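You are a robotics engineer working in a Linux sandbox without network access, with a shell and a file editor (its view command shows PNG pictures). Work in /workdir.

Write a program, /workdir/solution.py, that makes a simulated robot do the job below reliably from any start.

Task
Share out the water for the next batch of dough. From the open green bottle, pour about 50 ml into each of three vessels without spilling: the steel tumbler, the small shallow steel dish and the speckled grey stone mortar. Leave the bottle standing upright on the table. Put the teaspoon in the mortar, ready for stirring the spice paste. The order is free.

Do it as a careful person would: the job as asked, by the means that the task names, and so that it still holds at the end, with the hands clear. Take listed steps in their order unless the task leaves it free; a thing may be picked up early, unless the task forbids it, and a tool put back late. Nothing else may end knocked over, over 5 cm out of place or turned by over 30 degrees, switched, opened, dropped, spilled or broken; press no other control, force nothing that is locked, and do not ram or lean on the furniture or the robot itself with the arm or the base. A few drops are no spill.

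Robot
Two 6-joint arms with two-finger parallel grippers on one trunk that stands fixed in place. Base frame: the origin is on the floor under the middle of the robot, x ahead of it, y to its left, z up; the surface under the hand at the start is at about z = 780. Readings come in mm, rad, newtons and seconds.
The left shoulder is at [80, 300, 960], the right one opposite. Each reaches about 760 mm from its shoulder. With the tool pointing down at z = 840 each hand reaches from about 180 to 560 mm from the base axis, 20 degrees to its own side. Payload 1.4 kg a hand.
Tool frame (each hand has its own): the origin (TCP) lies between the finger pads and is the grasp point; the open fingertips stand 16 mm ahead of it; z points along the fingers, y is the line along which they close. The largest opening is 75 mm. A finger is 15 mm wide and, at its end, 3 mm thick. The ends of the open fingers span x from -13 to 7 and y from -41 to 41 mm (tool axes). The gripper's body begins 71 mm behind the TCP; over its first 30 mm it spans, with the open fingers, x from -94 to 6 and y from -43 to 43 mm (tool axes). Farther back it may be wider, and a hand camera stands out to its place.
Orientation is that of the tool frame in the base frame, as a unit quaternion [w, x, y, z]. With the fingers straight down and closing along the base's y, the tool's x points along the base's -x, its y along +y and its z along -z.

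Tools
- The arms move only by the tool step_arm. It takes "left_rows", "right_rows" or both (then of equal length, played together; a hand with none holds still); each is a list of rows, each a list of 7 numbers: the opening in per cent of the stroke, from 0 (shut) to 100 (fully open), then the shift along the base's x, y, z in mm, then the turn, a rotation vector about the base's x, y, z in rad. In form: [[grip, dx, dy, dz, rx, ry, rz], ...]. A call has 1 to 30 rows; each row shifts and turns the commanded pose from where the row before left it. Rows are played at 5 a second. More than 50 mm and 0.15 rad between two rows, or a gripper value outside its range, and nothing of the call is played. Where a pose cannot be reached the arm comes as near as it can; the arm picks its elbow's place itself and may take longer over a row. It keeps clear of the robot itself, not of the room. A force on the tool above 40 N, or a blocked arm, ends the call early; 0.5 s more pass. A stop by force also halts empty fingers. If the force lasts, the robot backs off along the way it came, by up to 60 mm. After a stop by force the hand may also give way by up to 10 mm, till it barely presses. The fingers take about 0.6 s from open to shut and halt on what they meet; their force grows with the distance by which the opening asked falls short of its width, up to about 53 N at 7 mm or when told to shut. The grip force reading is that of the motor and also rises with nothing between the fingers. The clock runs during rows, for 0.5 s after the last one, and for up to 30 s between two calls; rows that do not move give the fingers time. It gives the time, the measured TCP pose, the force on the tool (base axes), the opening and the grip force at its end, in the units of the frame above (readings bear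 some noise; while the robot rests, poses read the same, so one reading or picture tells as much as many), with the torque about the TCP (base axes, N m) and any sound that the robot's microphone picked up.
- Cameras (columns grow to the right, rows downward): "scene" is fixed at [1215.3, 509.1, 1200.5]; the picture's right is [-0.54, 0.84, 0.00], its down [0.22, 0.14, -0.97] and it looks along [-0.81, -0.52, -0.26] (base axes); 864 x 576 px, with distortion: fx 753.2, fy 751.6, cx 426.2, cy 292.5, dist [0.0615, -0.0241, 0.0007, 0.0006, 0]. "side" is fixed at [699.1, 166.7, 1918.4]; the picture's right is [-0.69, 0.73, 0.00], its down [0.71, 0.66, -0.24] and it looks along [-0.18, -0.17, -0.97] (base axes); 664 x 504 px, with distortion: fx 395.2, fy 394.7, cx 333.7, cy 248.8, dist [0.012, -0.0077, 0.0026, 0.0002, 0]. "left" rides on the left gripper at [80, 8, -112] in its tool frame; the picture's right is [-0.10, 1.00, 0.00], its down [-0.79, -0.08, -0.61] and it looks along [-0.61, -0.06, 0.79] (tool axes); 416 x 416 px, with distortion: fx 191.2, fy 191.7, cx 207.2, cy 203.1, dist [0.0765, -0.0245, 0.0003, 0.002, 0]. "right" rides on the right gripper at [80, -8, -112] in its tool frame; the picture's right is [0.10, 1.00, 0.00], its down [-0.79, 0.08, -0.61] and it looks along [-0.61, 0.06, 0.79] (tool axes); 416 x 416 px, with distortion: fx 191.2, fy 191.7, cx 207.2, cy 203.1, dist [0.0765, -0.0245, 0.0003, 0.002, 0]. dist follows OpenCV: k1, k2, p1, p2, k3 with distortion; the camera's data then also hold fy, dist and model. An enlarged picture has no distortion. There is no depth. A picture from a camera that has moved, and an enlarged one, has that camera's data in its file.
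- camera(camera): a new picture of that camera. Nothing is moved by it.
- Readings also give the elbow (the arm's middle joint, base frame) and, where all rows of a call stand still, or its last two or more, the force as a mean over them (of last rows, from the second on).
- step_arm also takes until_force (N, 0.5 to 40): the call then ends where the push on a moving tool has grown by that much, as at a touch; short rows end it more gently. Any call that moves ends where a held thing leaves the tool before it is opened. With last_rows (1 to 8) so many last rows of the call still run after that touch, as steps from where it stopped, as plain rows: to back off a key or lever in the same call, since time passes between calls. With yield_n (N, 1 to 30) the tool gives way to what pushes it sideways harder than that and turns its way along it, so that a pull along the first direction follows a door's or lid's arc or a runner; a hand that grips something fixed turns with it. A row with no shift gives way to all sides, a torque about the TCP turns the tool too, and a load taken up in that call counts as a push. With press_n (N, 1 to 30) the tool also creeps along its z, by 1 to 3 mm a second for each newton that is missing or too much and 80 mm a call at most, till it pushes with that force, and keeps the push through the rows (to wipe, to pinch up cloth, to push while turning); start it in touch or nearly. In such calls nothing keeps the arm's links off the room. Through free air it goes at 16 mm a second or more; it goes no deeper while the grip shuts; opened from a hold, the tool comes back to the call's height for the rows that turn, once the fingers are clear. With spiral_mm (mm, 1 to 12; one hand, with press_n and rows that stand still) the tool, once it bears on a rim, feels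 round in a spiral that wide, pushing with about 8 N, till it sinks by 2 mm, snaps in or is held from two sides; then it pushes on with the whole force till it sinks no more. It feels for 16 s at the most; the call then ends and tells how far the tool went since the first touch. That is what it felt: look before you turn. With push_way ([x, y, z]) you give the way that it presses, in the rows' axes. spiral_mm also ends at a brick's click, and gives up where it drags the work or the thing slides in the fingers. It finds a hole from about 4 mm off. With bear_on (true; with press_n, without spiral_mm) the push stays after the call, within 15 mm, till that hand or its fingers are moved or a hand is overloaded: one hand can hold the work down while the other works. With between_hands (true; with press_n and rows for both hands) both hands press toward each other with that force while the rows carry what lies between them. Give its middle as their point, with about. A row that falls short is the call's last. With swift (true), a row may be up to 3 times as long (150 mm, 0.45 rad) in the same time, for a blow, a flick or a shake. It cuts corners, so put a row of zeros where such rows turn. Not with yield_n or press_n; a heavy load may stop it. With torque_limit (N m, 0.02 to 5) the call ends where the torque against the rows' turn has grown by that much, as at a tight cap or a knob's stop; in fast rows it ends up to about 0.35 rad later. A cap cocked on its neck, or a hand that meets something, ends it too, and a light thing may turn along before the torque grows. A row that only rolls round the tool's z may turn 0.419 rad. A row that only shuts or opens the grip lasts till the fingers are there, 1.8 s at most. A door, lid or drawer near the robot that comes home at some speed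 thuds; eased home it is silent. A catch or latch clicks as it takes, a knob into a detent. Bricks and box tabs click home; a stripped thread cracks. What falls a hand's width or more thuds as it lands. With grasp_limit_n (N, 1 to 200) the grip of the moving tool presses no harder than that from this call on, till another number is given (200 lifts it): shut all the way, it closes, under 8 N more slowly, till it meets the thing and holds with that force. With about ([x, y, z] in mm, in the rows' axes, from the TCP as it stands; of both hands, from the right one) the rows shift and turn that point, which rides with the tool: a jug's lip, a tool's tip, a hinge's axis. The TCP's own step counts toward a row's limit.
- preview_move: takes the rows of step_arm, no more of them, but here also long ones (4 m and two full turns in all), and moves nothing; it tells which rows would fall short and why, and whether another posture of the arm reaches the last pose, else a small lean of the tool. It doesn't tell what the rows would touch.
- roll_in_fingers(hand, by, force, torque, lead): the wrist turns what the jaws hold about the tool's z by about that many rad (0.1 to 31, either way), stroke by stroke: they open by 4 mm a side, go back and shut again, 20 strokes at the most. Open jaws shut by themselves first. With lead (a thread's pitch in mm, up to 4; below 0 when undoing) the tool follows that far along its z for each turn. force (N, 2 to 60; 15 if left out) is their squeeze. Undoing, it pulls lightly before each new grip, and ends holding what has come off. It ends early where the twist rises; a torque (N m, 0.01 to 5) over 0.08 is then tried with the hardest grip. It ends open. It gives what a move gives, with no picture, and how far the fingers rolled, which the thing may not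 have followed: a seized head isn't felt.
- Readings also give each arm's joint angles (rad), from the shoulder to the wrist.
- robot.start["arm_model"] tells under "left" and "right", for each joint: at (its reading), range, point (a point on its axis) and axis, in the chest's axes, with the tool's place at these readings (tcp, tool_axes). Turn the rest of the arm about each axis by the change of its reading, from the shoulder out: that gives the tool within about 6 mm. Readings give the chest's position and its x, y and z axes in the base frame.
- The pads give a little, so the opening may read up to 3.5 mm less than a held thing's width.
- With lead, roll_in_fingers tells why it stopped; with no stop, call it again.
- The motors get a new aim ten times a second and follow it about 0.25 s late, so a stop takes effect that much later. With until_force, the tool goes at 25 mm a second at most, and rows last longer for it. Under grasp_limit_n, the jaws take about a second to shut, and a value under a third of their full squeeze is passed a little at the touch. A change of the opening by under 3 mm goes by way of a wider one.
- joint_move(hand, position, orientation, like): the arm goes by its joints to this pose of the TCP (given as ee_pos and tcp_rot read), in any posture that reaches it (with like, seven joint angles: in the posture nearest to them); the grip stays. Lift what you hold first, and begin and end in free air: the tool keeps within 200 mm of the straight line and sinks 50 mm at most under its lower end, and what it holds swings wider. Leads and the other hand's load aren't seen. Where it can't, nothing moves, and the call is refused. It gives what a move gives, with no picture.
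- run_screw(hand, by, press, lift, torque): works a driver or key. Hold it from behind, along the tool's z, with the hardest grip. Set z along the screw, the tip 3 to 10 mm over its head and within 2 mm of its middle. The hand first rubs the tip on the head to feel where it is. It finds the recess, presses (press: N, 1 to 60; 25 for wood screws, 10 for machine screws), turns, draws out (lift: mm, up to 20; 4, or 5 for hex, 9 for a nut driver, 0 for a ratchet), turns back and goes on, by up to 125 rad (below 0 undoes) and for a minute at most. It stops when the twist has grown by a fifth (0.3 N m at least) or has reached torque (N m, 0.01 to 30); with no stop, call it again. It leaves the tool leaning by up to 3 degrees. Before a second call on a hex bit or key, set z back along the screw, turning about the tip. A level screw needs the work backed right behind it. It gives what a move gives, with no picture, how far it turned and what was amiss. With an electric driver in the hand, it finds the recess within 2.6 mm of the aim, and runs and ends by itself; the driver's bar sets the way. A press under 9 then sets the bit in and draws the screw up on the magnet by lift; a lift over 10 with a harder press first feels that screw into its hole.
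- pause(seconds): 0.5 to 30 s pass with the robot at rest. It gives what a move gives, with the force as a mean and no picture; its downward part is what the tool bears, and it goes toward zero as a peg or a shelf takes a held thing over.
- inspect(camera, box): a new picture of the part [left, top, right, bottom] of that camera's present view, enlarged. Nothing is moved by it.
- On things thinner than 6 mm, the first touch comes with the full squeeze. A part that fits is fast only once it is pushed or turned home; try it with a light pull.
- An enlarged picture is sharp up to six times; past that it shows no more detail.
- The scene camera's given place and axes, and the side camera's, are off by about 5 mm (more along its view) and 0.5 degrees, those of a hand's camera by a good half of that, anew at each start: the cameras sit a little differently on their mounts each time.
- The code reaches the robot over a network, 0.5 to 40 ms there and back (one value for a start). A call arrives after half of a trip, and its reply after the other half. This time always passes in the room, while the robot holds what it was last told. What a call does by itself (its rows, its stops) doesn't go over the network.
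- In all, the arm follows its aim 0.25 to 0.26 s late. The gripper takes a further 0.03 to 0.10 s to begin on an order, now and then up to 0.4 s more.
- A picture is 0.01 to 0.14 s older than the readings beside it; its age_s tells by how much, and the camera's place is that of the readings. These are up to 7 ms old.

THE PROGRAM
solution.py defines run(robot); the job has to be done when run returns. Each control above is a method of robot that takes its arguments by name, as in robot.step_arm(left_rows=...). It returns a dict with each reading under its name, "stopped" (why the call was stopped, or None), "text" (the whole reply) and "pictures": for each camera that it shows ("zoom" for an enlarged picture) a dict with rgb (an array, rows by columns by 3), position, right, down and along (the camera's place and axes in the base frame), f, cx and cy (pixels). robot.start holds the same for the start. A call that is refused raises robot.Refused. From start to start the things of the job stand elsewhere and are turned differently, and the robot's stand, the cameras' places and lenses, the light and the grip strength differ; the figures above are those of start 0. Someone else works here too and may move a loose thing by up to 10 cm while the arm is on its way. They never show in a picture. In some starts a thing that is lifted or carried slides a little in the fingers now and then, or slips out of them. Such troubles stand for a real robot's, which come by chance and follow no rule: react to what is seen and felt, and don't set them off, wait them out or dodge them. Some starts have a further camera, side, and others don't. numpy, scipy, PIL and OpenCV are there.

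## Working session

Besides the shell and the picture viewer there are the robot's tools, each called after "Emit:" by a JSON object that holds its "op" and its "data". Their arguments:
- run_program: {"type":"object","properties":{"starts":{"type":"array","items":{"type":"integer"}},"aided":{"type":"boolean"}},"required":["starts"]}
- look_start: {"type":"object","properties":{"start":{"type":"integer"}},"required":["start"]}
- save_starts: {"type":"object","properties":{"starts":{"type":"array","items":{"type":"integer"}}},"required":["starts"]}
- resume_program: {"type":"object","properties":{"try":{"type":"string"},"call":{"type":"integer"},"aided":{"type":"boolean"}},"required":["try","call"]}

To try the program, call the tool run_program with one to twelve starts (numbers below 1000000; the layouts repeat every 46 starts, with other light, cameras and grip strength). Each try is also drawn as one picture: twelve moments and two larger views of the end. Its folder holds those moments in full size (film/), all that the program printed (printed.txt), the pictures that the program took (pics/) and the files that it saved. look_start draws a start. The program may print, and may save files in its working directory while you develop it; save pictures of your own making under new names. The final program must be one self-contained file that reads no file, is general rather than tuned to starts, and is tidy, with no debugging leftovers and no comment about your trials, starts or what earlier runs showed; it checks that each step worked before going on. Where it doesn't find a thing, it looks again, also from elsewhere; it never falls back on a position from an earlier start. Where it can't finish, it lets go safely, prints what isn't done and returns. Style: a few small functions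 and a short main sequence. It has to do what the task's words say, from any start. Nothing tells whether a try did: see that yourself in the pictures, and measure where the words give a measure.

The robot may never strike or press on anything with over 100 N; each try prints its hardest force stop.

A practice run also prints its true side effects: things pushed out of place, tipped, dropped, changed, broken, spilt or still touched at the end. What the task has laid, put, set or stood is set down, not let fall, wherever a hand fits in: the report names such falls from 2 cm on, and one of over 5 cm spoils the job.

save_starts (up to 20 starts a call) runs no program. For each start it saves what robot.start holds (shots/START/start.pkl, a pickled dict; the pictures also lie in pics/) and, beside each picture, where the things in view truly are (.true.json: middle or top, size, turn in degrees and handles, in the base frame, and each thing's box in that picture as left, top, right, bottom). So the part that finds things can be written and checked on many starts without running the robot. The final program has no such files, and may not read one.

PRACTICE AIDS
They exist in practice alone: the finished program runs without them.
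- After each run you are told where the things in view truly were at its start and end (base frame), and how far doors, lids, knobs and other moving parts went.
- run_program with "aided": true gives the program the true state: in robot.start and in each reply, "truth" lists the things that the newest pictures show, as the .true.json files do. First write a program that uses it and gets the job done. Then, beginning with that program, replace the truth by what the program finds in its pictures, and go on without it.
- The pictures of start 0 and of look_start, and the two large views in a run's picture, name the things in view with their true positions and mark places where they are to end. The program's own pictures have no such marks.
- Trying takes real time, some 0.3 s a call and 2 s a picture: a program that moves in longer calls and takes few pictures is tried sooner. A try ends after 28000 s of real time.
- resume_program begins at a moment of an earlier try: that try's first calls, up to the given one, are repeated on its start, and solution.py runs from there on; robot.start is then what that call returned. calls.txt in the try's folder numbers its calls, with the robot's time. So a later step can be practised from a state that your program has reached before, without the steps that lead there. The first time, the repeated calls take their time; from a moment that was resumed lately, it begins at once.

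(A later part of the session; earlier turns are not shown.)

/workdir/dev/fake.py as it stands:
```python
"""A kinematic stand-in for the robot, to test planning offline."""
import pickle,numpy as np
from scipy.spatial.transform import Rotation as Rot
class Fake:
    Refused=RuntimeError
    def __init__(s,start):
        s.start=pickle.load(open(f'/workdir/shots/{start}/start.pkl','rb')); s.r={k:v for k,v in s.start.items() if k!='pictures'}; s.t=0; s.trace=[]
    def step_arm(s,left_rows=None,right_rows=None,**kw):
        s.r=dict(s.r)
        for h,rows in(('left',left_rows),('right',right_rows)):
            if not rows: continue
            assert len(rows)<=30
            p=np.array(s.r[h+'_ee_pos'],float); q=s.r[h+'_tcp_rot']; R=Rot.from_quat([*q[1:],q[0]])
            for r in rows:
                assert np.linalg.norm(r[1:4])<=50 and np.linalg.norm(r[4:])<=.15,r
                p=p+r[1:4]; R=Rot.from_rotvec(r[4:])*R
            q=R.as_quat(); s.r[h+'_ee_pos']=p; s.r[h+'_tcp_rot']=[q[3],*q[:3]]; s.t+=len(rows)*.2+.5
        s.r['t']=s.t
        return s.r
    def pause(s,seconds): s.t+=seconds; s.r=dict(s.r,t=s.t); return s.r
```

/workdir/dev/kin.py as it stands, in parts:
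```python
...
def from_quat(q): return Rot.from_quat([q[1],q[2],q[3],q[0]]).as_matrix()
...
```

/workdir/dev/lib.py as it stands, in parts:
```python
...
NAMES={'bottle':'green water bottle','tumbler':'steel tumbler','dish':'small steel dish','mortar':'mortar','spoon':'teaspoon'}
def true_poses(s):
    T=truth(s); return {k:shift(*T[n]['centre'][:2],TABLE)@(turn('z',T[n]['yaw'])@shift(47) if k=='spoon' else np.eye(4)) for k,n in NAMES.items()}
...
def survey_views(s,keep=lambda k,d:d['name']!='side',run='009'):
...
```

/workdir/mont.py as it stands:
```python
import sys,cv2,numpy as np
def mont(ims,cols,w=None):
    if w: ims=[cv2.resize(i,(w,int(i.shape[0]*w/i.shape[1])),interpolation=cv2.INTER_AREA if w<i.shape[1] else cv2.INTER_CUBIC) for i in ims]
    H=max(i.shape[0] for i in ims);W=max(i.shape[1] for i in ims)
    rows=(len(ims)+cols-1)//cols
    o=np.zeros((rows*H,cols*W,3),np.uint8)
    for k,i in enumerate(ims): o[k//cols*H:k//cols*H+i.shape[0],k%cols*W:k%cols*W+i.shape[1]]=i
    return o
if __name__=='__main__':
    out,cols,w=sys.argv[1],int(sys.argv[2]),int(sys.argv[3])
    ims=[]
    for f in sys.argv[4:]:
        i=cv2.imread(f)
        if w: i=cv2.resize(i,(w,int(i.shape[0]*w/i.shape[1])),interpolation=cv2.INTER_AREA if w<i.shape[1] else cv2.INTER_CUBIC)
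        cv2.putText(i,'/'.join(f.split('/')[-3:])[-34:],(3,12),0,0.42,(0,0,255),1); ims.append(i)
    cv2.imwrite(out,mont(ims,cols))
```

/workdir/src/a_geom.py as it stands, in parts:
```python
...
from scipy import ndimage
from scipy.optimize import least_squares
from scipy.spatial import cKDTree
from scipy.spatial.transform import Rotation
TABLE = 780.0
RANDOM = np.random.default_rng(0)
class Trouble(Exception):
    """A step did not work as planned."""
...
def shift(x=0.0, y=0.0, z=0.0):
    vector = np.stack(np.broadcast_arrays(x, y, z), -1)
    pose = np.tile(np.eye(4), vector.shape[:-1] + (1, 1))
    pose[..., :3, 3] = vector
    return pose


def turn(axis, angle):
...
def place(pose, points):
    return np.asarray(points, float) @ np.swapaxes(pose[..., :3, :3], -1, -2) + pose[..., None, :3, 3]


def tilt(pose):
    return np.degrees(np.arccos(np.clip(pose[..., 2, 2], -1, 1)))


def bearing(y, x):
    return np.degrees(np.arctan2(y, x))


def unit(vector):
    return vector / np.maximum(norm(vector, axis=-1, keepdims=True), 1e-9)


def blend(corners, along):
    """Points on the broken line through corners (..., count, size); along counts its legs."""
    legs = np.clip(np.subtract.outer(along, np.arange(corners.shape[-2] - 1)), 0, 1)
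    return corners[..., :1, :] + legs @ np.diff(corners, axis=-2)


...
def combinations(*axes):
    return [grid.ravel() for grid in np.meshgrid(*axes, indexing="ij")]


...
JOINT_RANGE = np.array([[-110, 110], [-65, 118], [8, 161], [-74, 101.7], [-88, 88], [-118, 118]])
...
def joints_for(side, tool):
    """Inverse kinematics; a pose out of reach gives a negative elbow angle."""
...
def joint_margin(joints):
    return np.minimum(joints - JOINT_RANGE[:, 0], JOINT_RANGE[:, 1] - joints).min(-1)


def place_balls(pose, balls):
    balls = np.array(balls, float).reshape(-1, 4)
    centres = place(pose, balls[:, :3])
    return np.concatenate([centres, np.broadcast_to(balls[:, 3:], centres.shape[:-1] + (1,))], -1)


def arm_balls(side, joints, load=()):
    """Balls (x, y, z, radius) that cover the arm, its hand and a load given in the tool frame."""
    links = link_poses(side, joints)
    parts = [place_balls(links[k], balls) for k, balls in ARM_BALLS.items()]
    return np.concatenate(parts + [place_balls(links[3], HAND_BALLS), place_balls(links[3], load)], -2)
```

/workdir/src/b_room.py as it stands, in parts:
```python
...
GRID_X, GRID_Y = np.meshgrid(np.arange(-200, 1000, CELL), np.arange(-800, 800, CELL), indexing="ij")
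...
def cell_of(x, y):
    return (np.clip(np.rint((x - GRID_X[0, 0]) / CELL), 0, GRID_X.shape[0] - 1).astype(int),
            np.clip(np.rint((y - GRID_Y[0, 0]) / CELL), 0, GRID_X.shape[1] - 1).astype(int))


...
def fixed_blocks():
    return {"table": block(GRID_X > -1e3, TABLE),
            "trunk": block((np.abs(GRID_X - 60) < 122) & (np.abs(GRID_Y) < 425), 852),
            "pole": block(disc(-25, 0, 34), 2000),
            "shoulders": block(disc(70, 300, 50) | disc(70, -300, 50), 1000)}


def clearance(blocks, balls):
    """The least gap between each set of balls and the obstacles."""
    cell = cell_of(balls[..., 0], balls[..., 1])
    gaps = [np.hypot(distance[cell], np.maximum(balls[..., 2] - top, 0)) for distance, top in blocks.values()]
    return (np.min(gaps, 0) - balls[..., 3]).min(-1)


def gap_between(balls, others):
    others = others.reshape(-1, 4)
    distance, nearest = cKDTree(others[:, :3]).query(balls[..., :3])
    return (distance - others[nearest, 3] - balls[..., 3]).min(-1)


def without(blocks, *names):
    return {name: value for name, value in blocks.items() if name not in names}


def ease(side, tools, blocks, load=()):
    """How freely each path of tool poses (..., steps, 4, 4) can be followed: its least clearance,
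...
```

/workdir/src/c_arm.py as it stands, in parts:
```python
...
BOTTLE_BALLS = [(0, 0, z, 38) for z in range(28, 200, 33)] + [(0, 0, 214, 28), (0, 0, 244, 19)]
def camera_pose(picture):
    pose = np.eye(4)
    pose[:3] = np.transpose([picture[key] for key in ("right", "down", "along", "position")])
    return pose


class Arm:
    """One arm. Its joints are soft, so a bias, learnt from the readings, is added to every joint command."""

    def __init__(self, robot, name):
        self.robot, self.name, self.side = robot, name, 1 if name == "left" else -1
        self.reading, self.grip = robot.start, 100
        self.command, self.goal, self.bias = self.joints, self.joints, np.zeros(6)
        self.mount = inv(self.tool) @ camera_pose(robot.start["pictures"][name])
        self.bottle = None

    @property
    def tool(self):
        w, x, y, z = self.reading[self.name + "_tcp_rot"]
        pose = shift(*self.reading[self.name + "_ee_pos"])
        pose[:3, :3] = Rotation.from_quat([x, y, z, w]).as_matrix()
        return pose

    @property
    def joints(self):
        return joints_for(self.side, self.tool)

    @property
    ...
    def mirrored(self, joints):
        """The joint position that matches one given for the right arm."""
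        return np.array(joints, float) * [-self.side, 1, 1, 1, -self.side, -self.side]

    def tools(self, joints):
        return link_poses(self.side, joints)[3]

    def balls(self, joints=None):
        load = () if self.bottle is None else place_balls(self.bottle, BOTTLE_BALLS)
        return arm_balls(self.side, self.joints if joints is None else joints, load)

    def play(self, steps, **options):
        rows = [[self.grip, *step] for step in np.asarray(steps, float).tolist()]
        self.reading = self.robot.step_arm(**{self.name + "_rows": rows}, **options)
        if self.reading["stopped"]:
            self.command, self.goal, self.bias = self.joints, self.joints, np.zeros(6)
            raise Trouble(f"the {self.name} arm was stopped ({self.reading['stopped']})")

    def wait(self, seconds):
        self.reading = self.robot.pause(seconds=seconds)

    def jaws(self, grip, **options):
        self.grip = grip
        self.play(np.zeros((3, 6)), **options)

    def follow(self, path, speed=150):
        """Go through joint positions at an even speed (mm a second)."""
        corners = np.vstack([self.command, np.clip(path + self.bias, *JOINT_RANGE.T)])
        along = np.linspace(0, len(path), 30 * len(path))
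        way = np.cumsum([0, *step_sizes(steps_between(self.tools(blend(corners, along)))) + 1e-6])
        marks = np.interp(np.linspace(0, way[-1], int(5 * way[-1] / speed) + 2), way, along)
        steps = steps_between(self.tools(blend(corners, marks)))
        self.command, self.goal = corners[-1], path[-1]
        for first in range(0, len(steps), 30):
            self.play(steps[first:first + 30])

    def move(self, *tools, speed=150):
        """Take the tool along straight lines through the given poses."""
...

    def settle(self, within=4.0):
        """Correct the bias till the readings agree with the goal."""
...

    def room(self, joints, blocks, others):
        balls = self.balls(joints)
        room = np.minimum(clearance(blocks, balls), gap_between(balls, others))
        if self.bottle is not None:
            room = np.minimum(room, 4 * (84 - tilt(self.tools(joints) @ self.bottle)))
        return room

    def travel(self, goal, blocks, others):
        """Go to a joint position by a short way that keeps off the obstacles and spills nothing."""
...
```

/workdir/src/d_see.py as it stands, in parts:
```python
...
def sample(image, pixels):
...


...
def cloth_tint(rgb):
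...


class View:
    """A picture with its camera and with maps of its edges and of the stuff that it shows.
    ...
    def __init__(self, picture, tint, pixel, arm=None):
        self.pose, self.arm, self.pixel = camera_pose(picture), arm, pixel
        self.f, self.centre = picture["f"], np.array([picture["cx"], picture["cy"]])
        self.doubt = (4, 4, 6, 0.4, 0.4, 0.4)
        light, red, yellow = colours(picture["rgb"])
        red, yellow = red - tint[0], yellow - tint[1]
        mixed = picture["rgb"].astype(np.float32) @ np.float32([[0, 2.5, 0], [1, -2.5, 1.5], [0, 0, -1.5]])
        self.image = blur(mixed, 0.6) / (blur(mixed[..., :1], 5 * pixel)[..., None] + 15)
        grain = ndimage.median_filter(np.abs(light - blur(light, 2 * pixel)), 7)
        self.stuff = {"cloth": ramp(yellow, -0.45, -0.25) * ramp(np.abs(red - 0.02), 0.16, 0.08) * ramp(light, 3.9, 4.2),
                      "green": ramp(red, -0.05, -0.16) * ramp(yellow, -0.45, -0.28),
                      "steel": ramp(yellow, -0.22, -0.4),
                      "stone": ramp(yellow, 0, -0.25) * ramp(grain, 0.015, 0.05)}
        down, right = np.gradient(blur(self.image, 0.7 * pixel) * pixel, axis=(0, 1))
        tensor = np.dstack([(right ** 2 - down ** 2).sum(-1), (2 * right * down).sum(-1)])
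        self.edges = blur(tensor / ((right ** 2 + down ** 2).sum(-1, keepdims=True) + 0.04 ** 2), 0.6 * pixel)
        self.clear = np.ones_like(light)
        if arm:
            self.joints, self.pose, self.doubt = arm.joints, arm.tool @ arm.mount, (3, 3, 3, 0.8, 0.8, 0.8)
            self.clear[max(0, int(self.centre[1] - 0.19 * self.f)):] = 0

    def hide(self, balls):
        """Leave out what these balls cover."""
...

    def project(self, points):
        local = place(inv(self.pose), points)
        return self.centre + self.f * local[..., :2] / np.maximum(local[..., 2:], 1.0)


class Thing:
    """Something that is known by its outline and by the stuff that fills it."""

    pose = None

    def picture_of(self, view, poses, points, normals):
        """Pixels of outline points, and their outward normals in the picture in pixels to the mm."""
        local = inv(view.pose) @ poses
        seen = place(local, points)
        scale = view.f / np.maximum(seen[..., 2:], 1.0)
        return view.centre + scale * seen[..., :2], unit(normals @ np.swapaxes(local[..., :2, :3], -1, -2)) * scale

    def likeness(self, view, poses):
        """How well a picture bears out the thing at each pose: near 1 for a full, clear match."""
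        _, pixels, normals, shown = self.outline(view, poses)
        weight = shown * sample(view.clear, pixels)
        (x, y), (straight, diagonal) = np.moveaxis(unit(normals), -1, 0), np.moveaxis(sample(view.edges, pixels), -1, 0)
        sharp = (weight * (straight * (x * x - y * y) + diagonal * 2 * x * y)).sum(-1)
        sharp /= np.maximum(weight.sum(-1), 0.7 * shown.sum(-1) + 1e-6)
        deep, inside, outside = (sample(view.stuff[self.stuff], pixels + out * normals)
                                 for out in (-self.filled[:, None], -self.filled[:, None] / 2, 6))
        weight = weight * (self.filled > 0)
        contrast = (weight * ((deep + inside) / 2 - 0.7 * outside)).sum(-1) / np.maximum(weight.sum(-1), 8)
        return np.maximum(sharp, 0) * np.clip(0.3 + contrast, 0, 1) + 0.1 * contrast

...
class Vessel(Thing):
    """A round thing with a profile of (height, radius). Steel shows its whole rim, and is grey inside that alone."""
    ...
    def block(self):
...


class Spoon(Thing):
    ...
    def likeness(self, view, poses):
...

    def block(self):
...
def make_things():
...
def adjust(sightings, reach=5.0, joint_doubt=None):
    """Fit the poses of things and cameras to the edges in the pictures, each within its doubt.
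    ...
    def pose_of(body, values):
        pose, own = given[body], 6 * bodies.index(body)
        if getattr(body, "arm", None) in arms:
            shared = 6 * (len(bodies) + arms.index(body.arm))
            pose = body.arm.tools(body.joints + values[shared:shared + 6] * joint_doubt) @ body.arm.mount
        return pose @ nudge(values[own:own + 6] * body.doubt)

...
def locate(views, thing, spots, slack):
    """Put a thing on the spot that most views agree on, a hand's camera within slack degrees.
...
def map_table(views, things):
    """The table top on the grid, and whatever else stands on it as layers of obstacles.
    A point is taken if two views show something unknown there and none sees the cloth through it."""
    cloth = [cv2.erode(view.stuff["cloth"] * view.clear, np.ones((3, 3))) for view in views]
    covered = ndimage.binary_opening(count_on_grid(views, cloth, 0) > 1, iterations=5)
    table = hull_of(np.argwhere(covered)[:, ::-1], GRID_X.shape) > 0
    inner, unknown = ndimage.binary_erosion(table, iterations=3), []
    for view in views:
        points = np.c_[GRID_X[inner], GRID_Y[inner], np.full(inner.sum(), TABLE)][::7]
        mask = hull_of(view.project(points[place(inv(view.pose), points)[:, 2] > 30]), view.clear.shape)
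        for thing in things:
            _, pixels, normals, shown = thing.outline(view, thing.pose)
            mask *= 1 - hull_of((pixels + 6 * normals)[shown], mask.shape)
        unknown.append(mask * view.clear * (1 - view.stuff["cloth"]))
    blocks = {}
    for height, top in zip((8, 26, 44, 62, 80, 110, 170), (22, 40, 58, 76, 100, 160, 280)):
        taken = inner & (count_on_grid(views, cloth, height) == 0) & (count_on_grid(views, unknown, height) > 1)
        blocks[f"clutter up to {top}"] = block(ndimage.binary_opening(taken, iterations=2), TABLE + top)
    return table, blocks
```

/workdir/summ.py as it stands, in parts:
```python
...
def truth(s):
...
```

View /workdir/v/a.png

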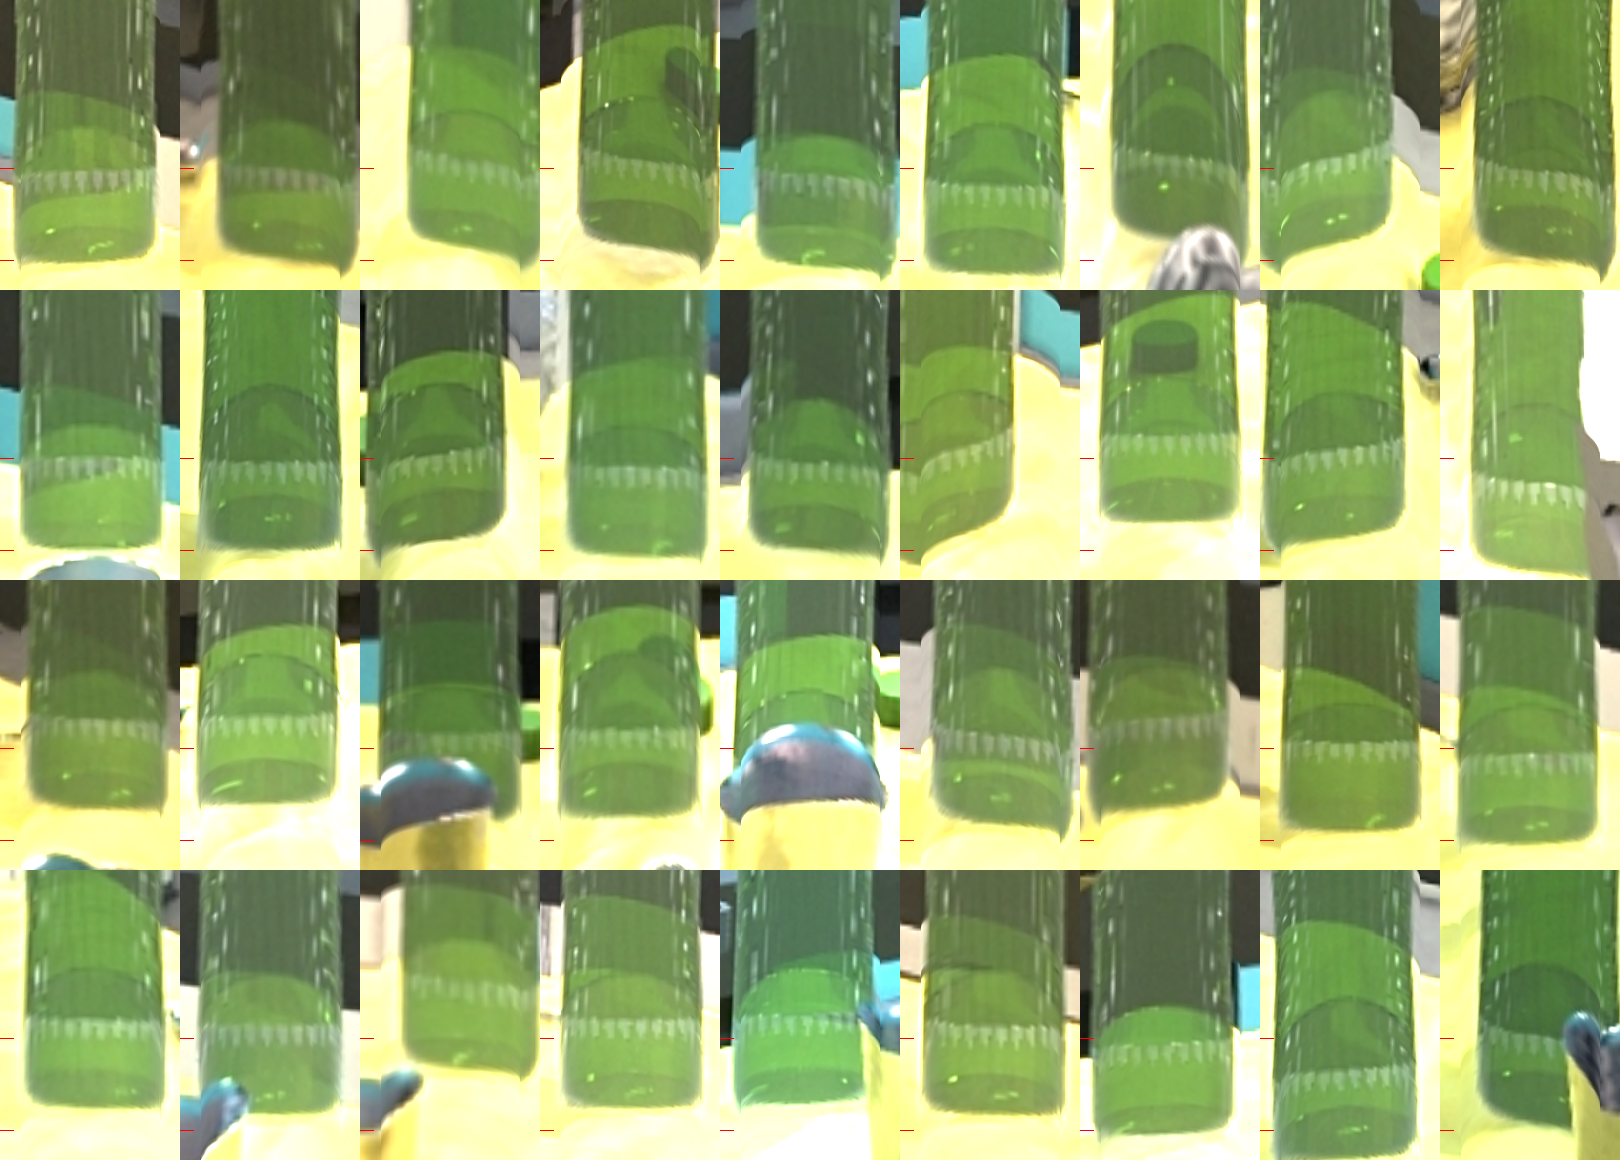

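```bash
cd /workdir && python3 - <<'E'
import re
p='src/a_geom.py'; s=open(p).read()
s=s.replace("from scipy.optimize import least_squares\n","")
open(p,'w').write(s)

p='src/c_arm.py'; s=open(p).read()
s=s.replace('''    """One arm. Its joints are soft, so a bias, learnt from the readings, is added to every joint command."""
''','''    """One arm. offset holds the errors of its joint readings, learnt from pictures; bias makes up for the
    sag of its soft joints, and is learnt from the readings."""
''')
s=s.replace('''        self.reading, self.grip = robot.start, 100
        self.command, self.goal, self.bias = self.joints, self.joints, np.zeros(6)
        self.mount = inv(self.tool) @ camera_pose(robot.start["pictures"][name])
        self.bottle = None

    @property
    def tool(self):
        w, x, y, z = self.reading[self.name + "_tcp_rot"]
        pose = shift(*self.reading[self.name + "_ee_pos"])
        pose[:3, :3] = Rotation.from_quat([x, y, z, w]).as_matrix()
        return pose

    @property
    def joints(self):
        return joints_for(self.side, self.tool)
''','''        self.reading, self.grip, self.bottle = robot.start, 100, None
        self.offset, self.bias = np.zeros(6), np.zeros(6)
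        self.command = self.goal = self.joints
        self.mount = inv(self.tool) @ camera_pose(robot.start["pictures"][name])

    @property
    def joints(self):
        w, x, y, z = self.reading[self.name + "_tcp_rot"]
        pose = shift(*self.reading[self.name + "_ee_pos"])
        pose[:3, :3] = Rotation.from_quat([x, y, z, w]).as_matrix()
        return joints_for(self.side, pose) + self.offset

    @property
    def tool(self):
        return self.tools(self.joints)
''')
s=s.replace('''    def play(self, steps, **options):''','''    def correct(self, change):
        self.offset, self.goal = self.offset + change, self.goal + change

    def play(self, steps, **options):''')
s=s.replace("self.command, self.goal, self.bias = self.joints, self.joints, np.zeros(6)\n            raise","self.command, self.goal = self.joints - self.offset, self.joints\n            raise")
s=s.replace("np.clip(path + self.bias, *JOINT_RANGE.T)","np.clip(path + self.bias - self.offset, *JOINT_RANGE.T)")
s=s.replace('''    def room(self,''','''    def relax(self):
        """Stay in place and stop bearing or pressing."""
        self.bias = np.zeros(6)
        self.follow(self.joints[None], 60)

    def room(self,''')
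open(p,'w').write(s)

p='src/d_see.py'; s=open(p).read()
s=s.replace('''            self.joints, self.pose, self.doubt = arm.joints, arm.tool @ arm.mount, (3, 3, 3, 0.8, 0.8, 0.8)
            self.clear[max(0, int(self.centre[1] - 0.19 * self.f)):] = 0
''','''            self.joints, self.pose, self.doubt = arm.joints - arm.offset, arm.tool @ arm.mount, (3, 3, 3, 0.8, 0.8, 0.8)
            self.clear[max(0, int(self.centre[1] - 0.19 * self.f)):] = 0

    def pose_by_arm(self, change=0.0):
        return self.arm.tools(self.joints + self.arm.offset + change) @ self.arm.mount
''')
s=s.replace("pose = body.arm.tools(body.joints + values[shared:shared + 6] * joint_doubt) @ body.arm.mount","pose = body.pose_by_arm(values[shared:shared + 6] * joint_doubt)")
s=s.replace('''        (x, y), (straight, diagonal) = np.moveaxis(unit(normals), -1, 0), np.moveaxis(sample(view.edges, pixels), -1, 0)
        sharp = (weight * (straight * (x * x - y * y) + diagonal * 2 * x * y)).sum(-1)
''','''        sharp = (weight * view.edge_across(pixels, normals)).sum(-1)
''')
s=s.replace('''    def project(self, points):
        local = place(inv(self.pose), points)
        return self.centre + self.f * local[..., :2] / np.maximum(local[..., 2:], 1.0)
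''','''    def project(self, points):
        local = place(inv(self.pose), points)
        return self.centre + self.f * local[..., :2] / np.maximum(local[..., 2:], 1.0)

    def edge_across(self, pixels, directions):
        """1 where a clear edge runs across the direction, -1 where it runs along it."""
        (x, y), (straight, diagonal) = np.moveaxis(unit(directions), -1, 0), np.moveaxis(sample(self.edges, pixels), -1, 0)
        return straight * (x * x - y * y) + diagonal * 2 * x * y


def find_mount(views, mount):
    """Where a hand's camera truly sits, from the outline of the open fingers in its pictures."""
    finger = np.array([(6, 49, -22), (6, 45.4, -12), (6, 41, 12), (6, 39, 15), (-2, 37.5, 13), (-10, 37.5, 4.5), (-20, 37.5, -14)])
    outline = blend(finger, np.arange(0, 6, 0.2)) * np.array([[[1, 1, 1]], [[1, -1, 1]]])
    for step in (1.6, 0.4):
        mounts = shift(*combinations(*[step * np.arange(-5, 6)] * 3)) @ mount
        local = place(inv(mounts)[:, None], outline)
        rays = local[..., :2] / local[..., 2:]
        along = np.gradient(rays, axis=-2)
        mount = mounts[sum(view.edge_across(view.centre + view.f * rays, along) for view in views).sum((1, 2)).argmin()]
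    return mount
''')
s=s.replace("zip((8, 26, 44, 62, 80, 110, 170), (22, 40, 58, 76, 100, 160, 280))","zip((8, 26, 44, 62, 80), (22, 40, 58, 76, 105))")
open(p,'w').write(s)
p='dev/lib.py'; s=open(p).read()
open(p,'w').write(s)
E
cd dev && cat > t_mount.py <<'E'
from lib import *
X,Y=combinations(np.arange(200,900,6.),np.arange(-620,621,6.)); SP=np.c_[X,Y,X*0+TABLE][np.hypot(X-60,np.abs(Y)-300)<830]
ims=[]
for s in range(12):
    views,arms=survey_views(s); P=true_poses(s); t0=time.time(); o=''
    for a in arms.values():
        own=[v for v in views if v.arm is a]; m=find_mount(own,a.mount)
        o+=f'{a.name[0]} {(m-a.mount)[:3,3]} half {(find_mount(own[:2],a.mount)-find_mount(own[2:],a.mount))[:3,3]} '; a.mount=m
        for v in own: v.pose=v.pose_by_arm()
    f=Fake(s)
    print(s,o,f'{time.time()-t0:.1f}',[np.round(np.array(cloth_tint(f.start['pictures'][n]['rgb']))-np.mean([cloth_tint(v.rgb) for v in views if v.arm is a],0),2).tolist() for n,a in arms.items()])
E
python3 t_mount.py
```

```text
0 l [-2.8  0.4  2.4] half [0.4 0.  1.2] r [0.  3.2 2.8] half [-0.4  0.   1.2]  0.5 [[0.0, -0.01], [-0.0, -0.01]]
1 l [-0.8  1.2 -0.8] half [0. 0. 2.] r [-1.2  4.8 -2. ] half [0.  0.  1.2]  0.4 [[0.0, -0.01], [-0.01, -0.01]]
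2 l [-2.   0.8  1.6] half [-0.4 -0.4  1.2] r [ 2.   0.8 -6.4] half [0.  0.  0.8]  0.5 [[0.01, 0.02], [-0.01, -0.02]]
3 l [-2.  -0.8  2. ] half [0.  0.  1.6] r [ 4.4  2.8 -0.4] half [0.  0.  0.4]  0.5 [[0.0, -0.0], [-0.0, -0.01]]
4 l [ 2.  2. -2.] half [0.4 0.  0.4] r [ 1.2 -2.   2.8] half [0.4 0.  1.2]  0.5 [[0.0, -0.01], [-0.0, -0.02]]
5 l [-0.4 -2.   0. ] half [0.4 0.  1.2] r [ 2.4  0.  -4.4] half [-0.4  0.   0.8]  0.5 [[0.01, -0.01], [-0.0, -0.0]]
6 l [ 2.   1.6 -2.8] half [0.  0.  1.2] r [-2.  -1.6  0. ] half [0.  0.  0.8]  0.5 [[0.0, -0.01], [-0.01, -0.0]]
7 l [-3.6 -2.4  5.2] half [0.  0.  0.8] r [ 1.6 -0.8 -3.2] half [-0.4  0.   1.2]  0.5 [[0.0, 0.01], [-0.0, -0.01]]
8 l [-4.   0.4 -1.6] half [0. 0. 2.] r [-1.6 -2.8  0. ] half [0.  0.  1.2]  0.5 [[0.0, -0.01], [-0.01, -0.0]]
9 l [-4.4 -2.8  1.2] half [0.  0.  1.6] r [ 3.2  2.4 -7.2] half [-0.4  0.   1.2]  0.5 [[0.0, 0.0], [-0.0, -0.02]]
10 l [ 1.2  3.2 -6. ] half [0.  0.4 1.2] r [1.6 4.  1.6] half [-0.4  0.   2. ]  0.5 [[0.0, 0.01], [-0.0, -0.02]]
11 l [1.6 4.  0.8] half [0.  0.  1.6] r [ 2.4  4.4 -0.8] half [0.  0.  0.4]  0.5 [[0.0, -0.0], [-0.0, -0.01]]
```

```bash
cd /workdir && cat > src/e_know.py <<'E'


# ---------------------------------------------------------------- what the robot knows of its workplace

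PARK = (-35, -25, 75, 70, 0, 0)
LOOKOUTS = np.array([(-10, -25, 68, 97, 0, 0), (15, -40, 82, 96, -10, 0), (50, -23, 69, 96, -5, -108), (-20, -18, 70, 96, 5, -95)])
SURE = 0.3


def table_spots(step):
    """Points of the table's plane within the arms' reach."""
    x, y = combinations(np.arange(200, 900, step), np.arange(-640, 641, step))
    return np.c_[x, y, np.full(len(x), TABLE)][np.hypot(x - 60, np.abs(y) - 300) < 830]


def sight_line(eye, target):
    """Balls along each line of sight, ending short of the target."""
    points = blend(np.stack(np.broadcast_arrays(eye, target - 75 * unit(target - eye)), -2), np.linspace(0.1, 1, 20))
    return np.concatenate([points, np.full(points.shape[:-1] + (1,), 15.0)], -1)


class Kitchen:
    def __init__(self, robot):
        pictures = robot.start["pictures"]
        self.robot, self.arms, self.things = robot, (Arm(robot, "right"), Arm(robot, "left")), make_things()
        self.lenses = {name: (picture["f"], np.array([picture["cx"], picture["cy"]]), np.array(picture["rgb"].shape[1::-1]))
                       for name, picture in pictures.items()}
        self.tints = {name: cloth_tint(picture["rgb"]) for name, picture in pictures.items()}
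        self.scene, self.scene_doubt = camera_pose(pictures["scene"]), (4, 4, 6, 0.4, 0.4, 0.4)
        self.table, self.fixtures = None, {**fixed_blocks(), "unknown": block(GRID_X > 200, 1040)}
        self.standing, self.done = set(), set()

    def other(self, arm):
        return self.arms[arm is self.arms[0]]

    def blocks(self, *leave_out):
        return {**self.fixtures, **{name: self.things[name].block() for name in self.standing if name not in leave_out}}

    def go(self, arm, joints):
        if np.abs(joints - arm.goal).max() > 3:
            arm.travel(joints, self.blocks(), self.other(arm).balls())

    def go_to(self, arm, tool):
        self.go(arm, joints_for(arm.side, tool))

    def park(self, arm):
        self.go(arm, arm.mirrored(PARK))

    def picture(self, arm, middle=None, radius=None, detail=1.3):
        """A view from an arm's camera or the scene camera: all it sees, or a ball of the room, enlarged.
        The list is empty if the ball is out of sight."""
        name, pose = (arm.name, arm.tool @ arm.mount) if arm else ("scene", self.scene)
        f, centre, size = self.lenses[name]
        box, depth = [0, 0, *size], 500
        if middle is not None:
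            x, y, depth = place(inv(pose), [middle])[0]
            depth = max(depth, 60)
            pixel, half = centre + f * np.array([x, y]) / depth, f * radius / depth
            box = np.r_[np.clip(pixel - half, 0, size), np.clip(pixel + half, 0, size)]
            if (box[2:] - box[:2]).min() < half / 2:
                return []
        picture = self.robot.inspect(camera=name, box=[int(edge) for edge in box])["pictures"]["zoom"]
        view = View(picture, self.tints[name], max(1, detail * picture["f"] / depth) if middle is not None else 1 if arm else 1.3, arm)
        if not arm:
            view.pose, view.doubt = self.scene, self.scene_doubt
        for other in self.arms:
            if other is not arm:
                view.hide(arm_balls(other.side, other.joints))
        return [view]

    def look_round(self, jitter):
        views = []
        for arm in self.arms:
            self.park(self.other(arm))
            own = []
            for joints in LOOKOUTS + jitter * RANDOM.normal(size=LOOKOUTS.shape) * [2, 0.3, 0, 0, 1, 2]:
                self.go(arm, arm.mirrored(np.clip(joints, JOINT_RANGE[:, 0] + 3, JOINT_RANGE[:, 1] - 3)))
                own += self.picture(arm)
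            arm.mount = find_mount(own, arm.mount)
            views += own
        self.park(self.arms[1])
        return views + self.picture(None)

    def survey(self):
        """Find the things, the errors of the arms' readings, and whatever else is on the table."""
        hand_views, spots, vessels = [], table_spots(6), [name for name in self.things if name != "spoon"]
        for jitter in (0, 8, 8):
            *more, scene = self.look_round(jitter)
            hand_views += more
            views = hand_views + [scene]
            for view in hand_views:
                view.pose = view.pose_by_arm()
            sightings = {name: locate(views, self.things[name], spots, 4) for name in vessels}
            self.standing = {name for name in vessels if self.things[name].votes > SURE}
            sightings = [sighting for name in self.standing for sighting in sightings[name]]
            for arm, change in adjust(sightings, joint_doubt=np.array([0.5, 0.6, 0.6, 2, 2, 2])).items():
                arm.correct(change)
            for view in set(hand_views) - {view for view, _, _ in sightings}:
                view.pose = view.pose_by_arm()
            locate(views, self.things["spoon"], spots, 1.5)
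            self.standing |= {"spoon"} if self.things["spoon"].votes > SURE / 2 else set()
            if len(self.standing) == len(self.things):
                break
        self.scene, self.scene_doubt = scene.pose, (2, 2, 3, 0.15, 0.15, 0.15)
        self.table, clutter = map_table(views, [self.things[name] for name in self.standing])
        self.fixtures = {**fixed_blocks(), **clutter}

    def look(self, arm, target, wish, avoid, *leave_out):
        """Aim an arm's camera at a point from near a wished place, keeping off some balls and seeing past them."""
        eyes = wish + 170 * RANDOM.normal(size=(5000, 3)) * RANDOM.random((5000, 1))
        x, y, z = (target - eyes).T
        aims = turn("z", bearing(y, x)) @ turn("y", bearing(np.hypot(x, y), z)) @ turn("z", RANDOM.uniform(-180, 180, len(x)))
        joints = joints_for(arm.side, shift(*eyes.T) @ aims @ turn("y", 9) @ shift(*-arm.mount[:3, 3]))
        reached = joint_margin(joints) > 4
        if not reached.any():
            raise Trouble(f"the {arm.name} camera cannot be aimed")
        eyes, joints = eyes[reached], joints[reached]
        room = arm.room(joints, self.blocks(), np.vstack([avoid, sight_line(self.scene[:3, 3], target)]))
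        line = sight_line(eyes, target)
        seen = np.minimum(clearance(self.blocks("table", *leave_out), line), gap_between(line, avoid))
        cost = norm(eyes - wish, axis=1) + 10 * np.maximum(45 - room, 0) + 4 * np.maximum(25 - seen, 0)
        self.go(arm, joints[(cost + 0.3 * np.abs(joints - arm.goal).sum(1)).argmin()])

    def find_again(self, name, views):
        """Sightings of a thing near where it last stood; none if the views leave doubt."""
        thing, spots = self.things[name], table_spots(6)
        before = thing.pose
        sightings = locate(views, thing, spots[norm(spots - before[:3, 3], axis=1) < 140], 1.5)
        if thing.votes < SURE / 2:
            thing.pose = before
            return []
        return sightings

    def find_held(self, arm, views):
        """Sightings of the bottle in a hand, where it may have slid."""
        bottle = self.things["bottle"]
        rough = arm.tool @ arm.bottle
        for spread in (1, 1, 0.4, 0.2):
            steps = np.vstack([np.zeros(6), spread * RANDOM.normal(size=(300, 6)) * [6, 6, 9, 3, 3, 0]])
            poses = rough @ shift(z=112) @ shift(*steps[:, :3].T) @ turn("x", steps[:, 3]) @ turn("y", steps[:, 4]) @ shift(z=-112)
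            rough = poses[sum(bottle.likeness(view, poses) for view in views).argmax()]
        bottle.pose, bottle.doubt = rough, (10, 10, 10, 3, 3, 0)
        return [(view, bottle, rough) for view in views if bottle.likeness(view, rough) > 0.2]

    def examine(self, arm, name):
        """Look at a thing with an arm's camera, and bring both into agreement. Returns how far off it stood."""
        thing = self.things[name]
        before, middle = thing.pose, place(thing.pose, thing.core).mean(0)
        views = self.picture(arm, middle, 200) + self.picture(None, middle, 220)
        sightings = self.find_again(name, views)
        if not sightings:
            raise Trouble(f"the {name} is not where it was")
        own = [sighting for sighting in sightings if sighting[0].arm]
        adjust(own or sightings, 4)
        if own:
            arm.correct(joints_for(arm.side, own[0][0].pose @ inv(arm.mount)) - arm.joints)
        return norm((thing.pose - before)[:3, 3])
E
cat > src/f_job.py <<'E'


# ---------------------------------------------------------------- taking the bottle and standing it down

BODY, NECK = shift(3, 0, 112) @ turn("y", 96), shift(-2, 0, 246) @ turn("y", 130)
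YAWS = turn("z", np.arange(-180, 180, 10))
ENOUGH = 12.0


def way_in(tools):
    """From above and behind, along the fingers to each grasp, and straight up."""
    back = tools @ shift(z=-75)
    return np.stack([shift(z=80) @ back, back, tools, shift(z=130) @ tools], -3)


def best_grasps(arm, spots, grip, blocks):
    """For a bottle on each spot: the ease of the best grasp, and the bottle's pose turned to suit it."""
    poses = shift(*spots.T)[:, None] @ YAWS
    eases = ease(arm.side, way_in(poses @ grip), blocks)
    best = (eases - 0.06 * np.abs(joints_for(arm.side, poses @ grip)[..., 4])).argmax(1)
    return eases[range(len(spots)), best], poses[range(len(spots)), best]


def grasp_ease(kitchen, arm, grip):
    return best_grasps(arm, kitchen.things["bottle"].pose[None, :3, 3], grip, kitchen.blocks("bottle"))[0][0]


def lift_bottle(kitchen, arm, grip):
    bottle = kitchen.things["bottle"]
    bottle.pose = best_grasps(arm, bottle.pose[None, :3, 3], grip, kitchen.blocks("bottle"))[1][0]
    facing = bottle.pose[:3, :3].copy()
    kitchen.park(kitchen.other(arm))
    kitchen.go_to(arm, way_in(bottle.pose @ grip)[0])
    for up, back in ((80, 75), (0, 75), (0, 34)):
        arm.move(shift(z=up) @ bottle.pose @ grip @ shift(z=-back))
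        arm.settle()
        if kitchen.examine(arm, "bottle") > 25:
            raise Trouble("the bottle has been moved")
        bottle.pose[:3, :3] = facing
    for back in (34, 17, 0):
        arm.move(bottle.pose @ grip @ shift(z=-back), speed=60)
        arm.settle(2.5)
    arm.jaws(0, grasp_limit_n=32)
    if not (60 < arm.opening < 74 if grip is BODY else 25 < arm.opening < 45):
        raise Trouble("the fingers missed the bottle")
    arm.bottle = inv(arm.tool) @ bottle.pose
    kitchen.standing.remove("bottle")
    arm.move(shift(z=140) @ bottle.pose @ grip, speed=110)
    arm.settle(6)


def stand_bottle(kitchen, arm, taker=None):
    """Stand the bottle on a free spot: one where taker can grasp its body, or else one out of the spoon's way."""
    bottle, blocks, spots = kitchen.things["bottle"], kitchen.blocks(), table_spots(24)
    inland = block(~kitchen.table, TABLE)[0][cell_of(*spots[:, :2].T)]
    free = clearance(without(blocks, "table"), place_balls(shift(*spots.T), [(0, 0, 0, 37)]))
    usable = (inland > 75) & (free > 20)
    spots, free = spots[usable], free[usable]
    eases, poses = best_grasps(arm, spots, inv(arm.bottle), blocks)
    if taker:
        eases = np.minimum(eases, best_grasps(taker, spots, BODY, blocks)[0])
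    merit = np.minimum(eases, 22) + 0.15 * np.minimum(free, 80) - 0.01 * norm(spots - arm.tool[:3, 3], axis=1)
    if not taker:
        for name in kitchen.standing & {"spoon", "mortar"}:
            merit += 0.08 * np.minimum(norm(spots - kitchen.things[name].pose[:3, 3], axis=1), 260)
    if eases.max(initial=0) < ENOUGH:
        raise Trouble("no free spot for the bottle")
    pose = poses[np.where(eases >= ENOUGH, merit, -np.inf).argmax()]
    kitchen.park(kitchen.other(arm))
    kitchen.go_to(arm, shift(z=130) @ pose @ inv(arm.bottle))
    for up in (130, 25):
        arm.move(shift(z=up) @ pose @ inv(arm.bottle), speed=110)
        arm.settle()
    arm.move(shift(z=-8) @ pose @ inv(arm.bottle), speed=35)
    arm.relax()
    bottle.pose, bottle.doubt = shift(*(arm.tool @ arm.bottle)[:2, 3], TABLE), Vessel.doubt
    arm.bottle = None
    kitchen.standing.add("bottle")
    arm.jaws(100)
    arm.move(*way_in(arm.tools(arm.goal))[1::-1], speed=90)
    kitchen.examine(arm, "bottle")


def take_bottle(kitchen, arm):
    """Get the bottle's body into this hand, first moving it to a handier spot if need be."""
    if kitchen.other(arm).bottle is not None:
        stand_bottle(kitchen, kitchen.other(arm), arm)
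    if arm.bottle is None and grasp_ease(kitchen, arm, BODY) < ENOUGH:
        best, helper, grip = max(((grasp_ease(kitchen, helper, grip) + 5 * (helper is arm), helper, grip)
                                  for helper in kitchen.arms for grip in (NECK, BODY)), key=lambda choice: choice[0])
        if best < 5:
            raise Trouble("no hand can get at the bottle")
        lift_bottle(kitchen, helper, grip)
        stand_bottle(kitchen, helper, arm)
    if arm.bottle is None:
        lift_bottle(kitchen, arm, BODY)


# ---------------------------------------------------------------- pouring

DOSE = 50.0
LEVELS, LEVEL_VOLUMES = (0, 5, 11, 20, 30, 34, 40, 46, 70), (0, 13, 36, 72, 112, 128, 152, 175, 267)
TILTS, TILT_VOLUMES = (115, 105, 103, 101, 99, 98, 97, 96, 95, 94, 93, 92, 91), (5, 20, 26, 35, 46, 54, 65, 80, 100, 123, 149, 177, 206)


def tilt_for(volume):
    """The tilt of the bottle at which this much water stays in it."""
    return np.interp(volume, TILT_VOLUMES, TILTS)


def tipped(mouth, spin, angle):
    """The bottle's pose when tipped about its lip toward the x of mouth; short of level it is held higher."""
    rise = np.interp(angle, (70, 83, 90), (140, 55, 0))
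    return shift(z=rise) @ mouth @ shift(-6) @ turn("y", angle) @ shift(-15, 0, -254) @ turn("z", spin)


def plan_pour(kitchen, arm, name, steepest):
    """The best way to pour into a vessel: its ease, the lip's pose in the vessel's frame, and the bottle's spin."""
    vessel, grip = kitchen.things[name], BODY if arm.bottle is None else inv(arm.bottle)
    heading, spin, height = combinations(np.arange(-180, 180, 10), np.arange(-135, 136, 15), (22, 34, 48, 65))
    lips = shift(z=vessel.height + height) @ turn("z", heading)
    poses = tipped((vessel.pose @ lips)[:, None], spin[:, None], np.array([70, 83, 91, steepest]))
    eases = ease(arm.side, poses @ grip, kitchen.blocks("bottle"), place_balls(inv(grip), BOTTLE_BALLS))
    wrist = joints_for(arm.side, poses[:, 2] @ grip)[:, 4]
    best = (np.minimum(eases, 22) - 0.2 * height + 6 * np.abs(np.sin(np.radians(spin))) - 0.04 * np.abs(wrist)).argmax()
    return eases[best], lips[best], spin[best]


def gauge(kitchen, arm):
    """Hold the bottle upright before the other hand's camera, and read how much water it holds."""
    watcher, bottle = kitchen.other(arm), kitchen.things["bottle"]
    pose = shift(540, 90 * arm.side, TABLE + 210) @ turn("z", -15 * arm.side)
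    kitchen.go_to(arm, pose @ inv(arm.bottle))
    arm.settle(6)
    middle = place(pose, [(0, 0, 40)])[0]
    kitchen.look(watcher, middle, middle + [-30, -240 * arm.side, 60], arm.balls())
    middle = place(arm.tool @ arm.bottle, [(0, 0, 110)])[0]
    sightings = kitchen.find_held(arm, kitchen.picture(watcher, middle, 170) + kitchen.picture(None, middle, 170))
    if not sightings:
        raise Trouble("the bottle is not to be seen in the hand")
    adjust(sightings, 4)
    arm.bottle = inv(arm.tool) @ bottle.pose
    return read_water(kitchen, arm)


def aim_bottle(kitchen, arm, name, steepest):
    """Bring the bottle, nearly level, over a vessel, and check both in the pictures."""
    vessel, watcher = kitchen.things[name], kitchen.other(arm)
    for _ in range(4):
        room, lip, spin = plan_pour(kitchen, arm, name, steepest)
        if room < 5:
            raise Trouble(f"no room to pour into the {name}")
        planned = vessel.pose
        tools = tipped(vessel.pose @ lip, spin, np.array([70, 83, 91, steepest])) @ inv(arm.bottle)
        swept = arm.balls(joints_for(arm.side, tools)).reshape(-1, 4)
        rim = vessel.pose[:3, 3] + [0, 0, vessel.height]
        wish = rim + 260 * unit(np.array([200, 400 * watcher.side, rim[2]]) - rim) + [0, 0, 170]
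        kitchen.look(watcher, rim, wish, np.vstack([swept, arm.balls()]), name)
        kitchen.go_to(arm, tools[0])
        arm.settle(8)
        arm.move(tools[1], speed=110)
        arm.settle(5)
        middle = (rim + place(arm.tool @ arm.bottle, [(0, 0, 60)])[0]) / 2
        views = kitchen.picture(watcher, middle, 250) + kitchen.picture(None, middle, 210)
        seen, held = kitchen.find_again(name, views), kitchen.find_held(arm, views)
        if seen and held:
            adjust(seen + held, 4)
            arm.bottle = inv(arm.tool) @ kitchen.things["bottle"].pose
            if norm(vessel.pose - planned) < 20:
                return vessel.pose @ lip, spin
        arm.move(tools[0])
    raise Trouble(f"the bottle could not be lined up with the {name}")


def tip(arm, mouth, spin, angle):
    """Tip the bottle to an angle, let it run and tip it back. Returns the tilt that it reached."""
    def tools(*angles):
        return tipped(mouth, spin, np.array(angles, float)) @ inv(arm.bottle)

    try:
        arm.move(*tools(89), speed=80)
        arm.settle(3)
        aim = 89
        for short in (1.2, 0):
            aim += max(angle - short - tilt(arm.tool @ arm.bottle), 0)
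            arm.move(*tools(aim), speed=18)
        arm.wait(3.5)
        return tilt(arm.tool @ arm.bottle)
    finally:
        if arm.bottle is not None:
            arm.move(*tools(89), speed=50)
            arm.move(*tools(83, 70))


def pour(kitchen, name):
    """Pour one dose in a few goes, coming up to it from below and reading the water after each."""
    eases = [plan_pour(kitchen, arm, name, 104)[0] for arm in kitchen.arms]
    arm = choose_pourer(kitchen, name)
    take_bottle(kitchen, arm)
    if kitchen.water is None:
        kitchen.water = gauge(kitchen, arm)
    target, lag, caution = kitchen.targets.setdefault(name, kitchen.water - DOSE), 0.0, 0.8
    for _ in range(6):
        if kitchen.water < target + 6:
            return
        angle = tilt_for(target) - lag - caution
        reached = tip(arm, *aim_bottle(kitchen, arm, name, angle + 1), angle)
        before = kitchen.water
        kitchen.expected = np.interp(-(reached + lag), -np.array(TILTS), TILT_VOLUMES)
        kitchen.water = gauge(kitchen, arm)
        lag, caution = (tilt_for(kitchen.water) - reached, 0.0) if kitchen.water < before - 5 else (lag - 0.6, caution / 2)
    raise Trouble(f"the {name} did not get its full share")
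E
cat > dev/t_plan.py <<'E'
from lib import *
def kitchen_for(s):
    k=Kitchen(Fake(s)); P=true_poses(s); T=truth(s)
    for n,p in P.items(): k.things[n].pose=p
    k.standing=set(P); k.fixtures=fixed_blocks()
    t=T['work table']; R=inv(shift(*t['top'])@turn('z',t['yaw'])); L=place(R,np.dstack([GRID_X,GRID_Y,GRID_X*0]))
    k.table=(np.abs(L[...,0])<t['size'][0]/2)&(np.abs(L[...,1])<t['size'][1]/2)
    for n,t in T.items():
        if n in NAMES.values() or 'foot_top_z' not in t or abs(t['foot_top_z'][0]-780)>6: continue
        L=place(inv(shift(*t['centre'])@turn('z',t['yaw'])),np.dstack([GRID_X,GRID_Y,GRID_X*0]))
        fp=np.hypot(L[...,0],L[...,1])<t['size'][0]/2 if 'bowl' in n else (np.abs(L[...,0])<t['size'][0]/2)&(np.abs(L[...,1])<t['size'][1]/2)
        if fp.any(): k.fixtures[n]=block(fp,t['foot_top_z'][1])
    return k
if __name__=='__main__':
  for s in range(36):
    k=kitchen_for(s); o=f'{s:2d} '; t0=time.time()
    for a in k.arms:
        o+=f'| {a.name[0]} body {grasp_ease(k,a,BODY):3.0f} neck {grasp_ease(k,a,NECK):3.0f} '
        for n,st in(('mortar',95),('tumbler',98),('dish',104)):
            e,l,sp=plan_pour(k,a,n,st); o+=f'{n[0]} {e:3.0f}'+(f' h{l[2,3]-k.things[n].height:.0f} y{bearing(l[1,0],l[0,0]):.0f} s{sp} ' if e>0 else ' ')
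    print(o,f'{time.time()-t0:.1f}')
E
cd dev && python3 t_plan.py
```

```text
Traceback (most recent call last):
  File "/workdir/dev/t_plan.py", line 16, in <module>
    k=kitchen_for(s); o=f'{s:2d} '; t0=time.time()
  File "/workdir/dev/t_plan.py", line 6, in kitchen_for
    t=T['work table']; R=inv(shift(*t['top'])@turn('z',t['yaw'])); L=place(R,np.dstack([GRID_X,GRID_Y,GRID_X*0]))
      ~^^^^^^^^^^^^^^
KeyError: 'work table'
```

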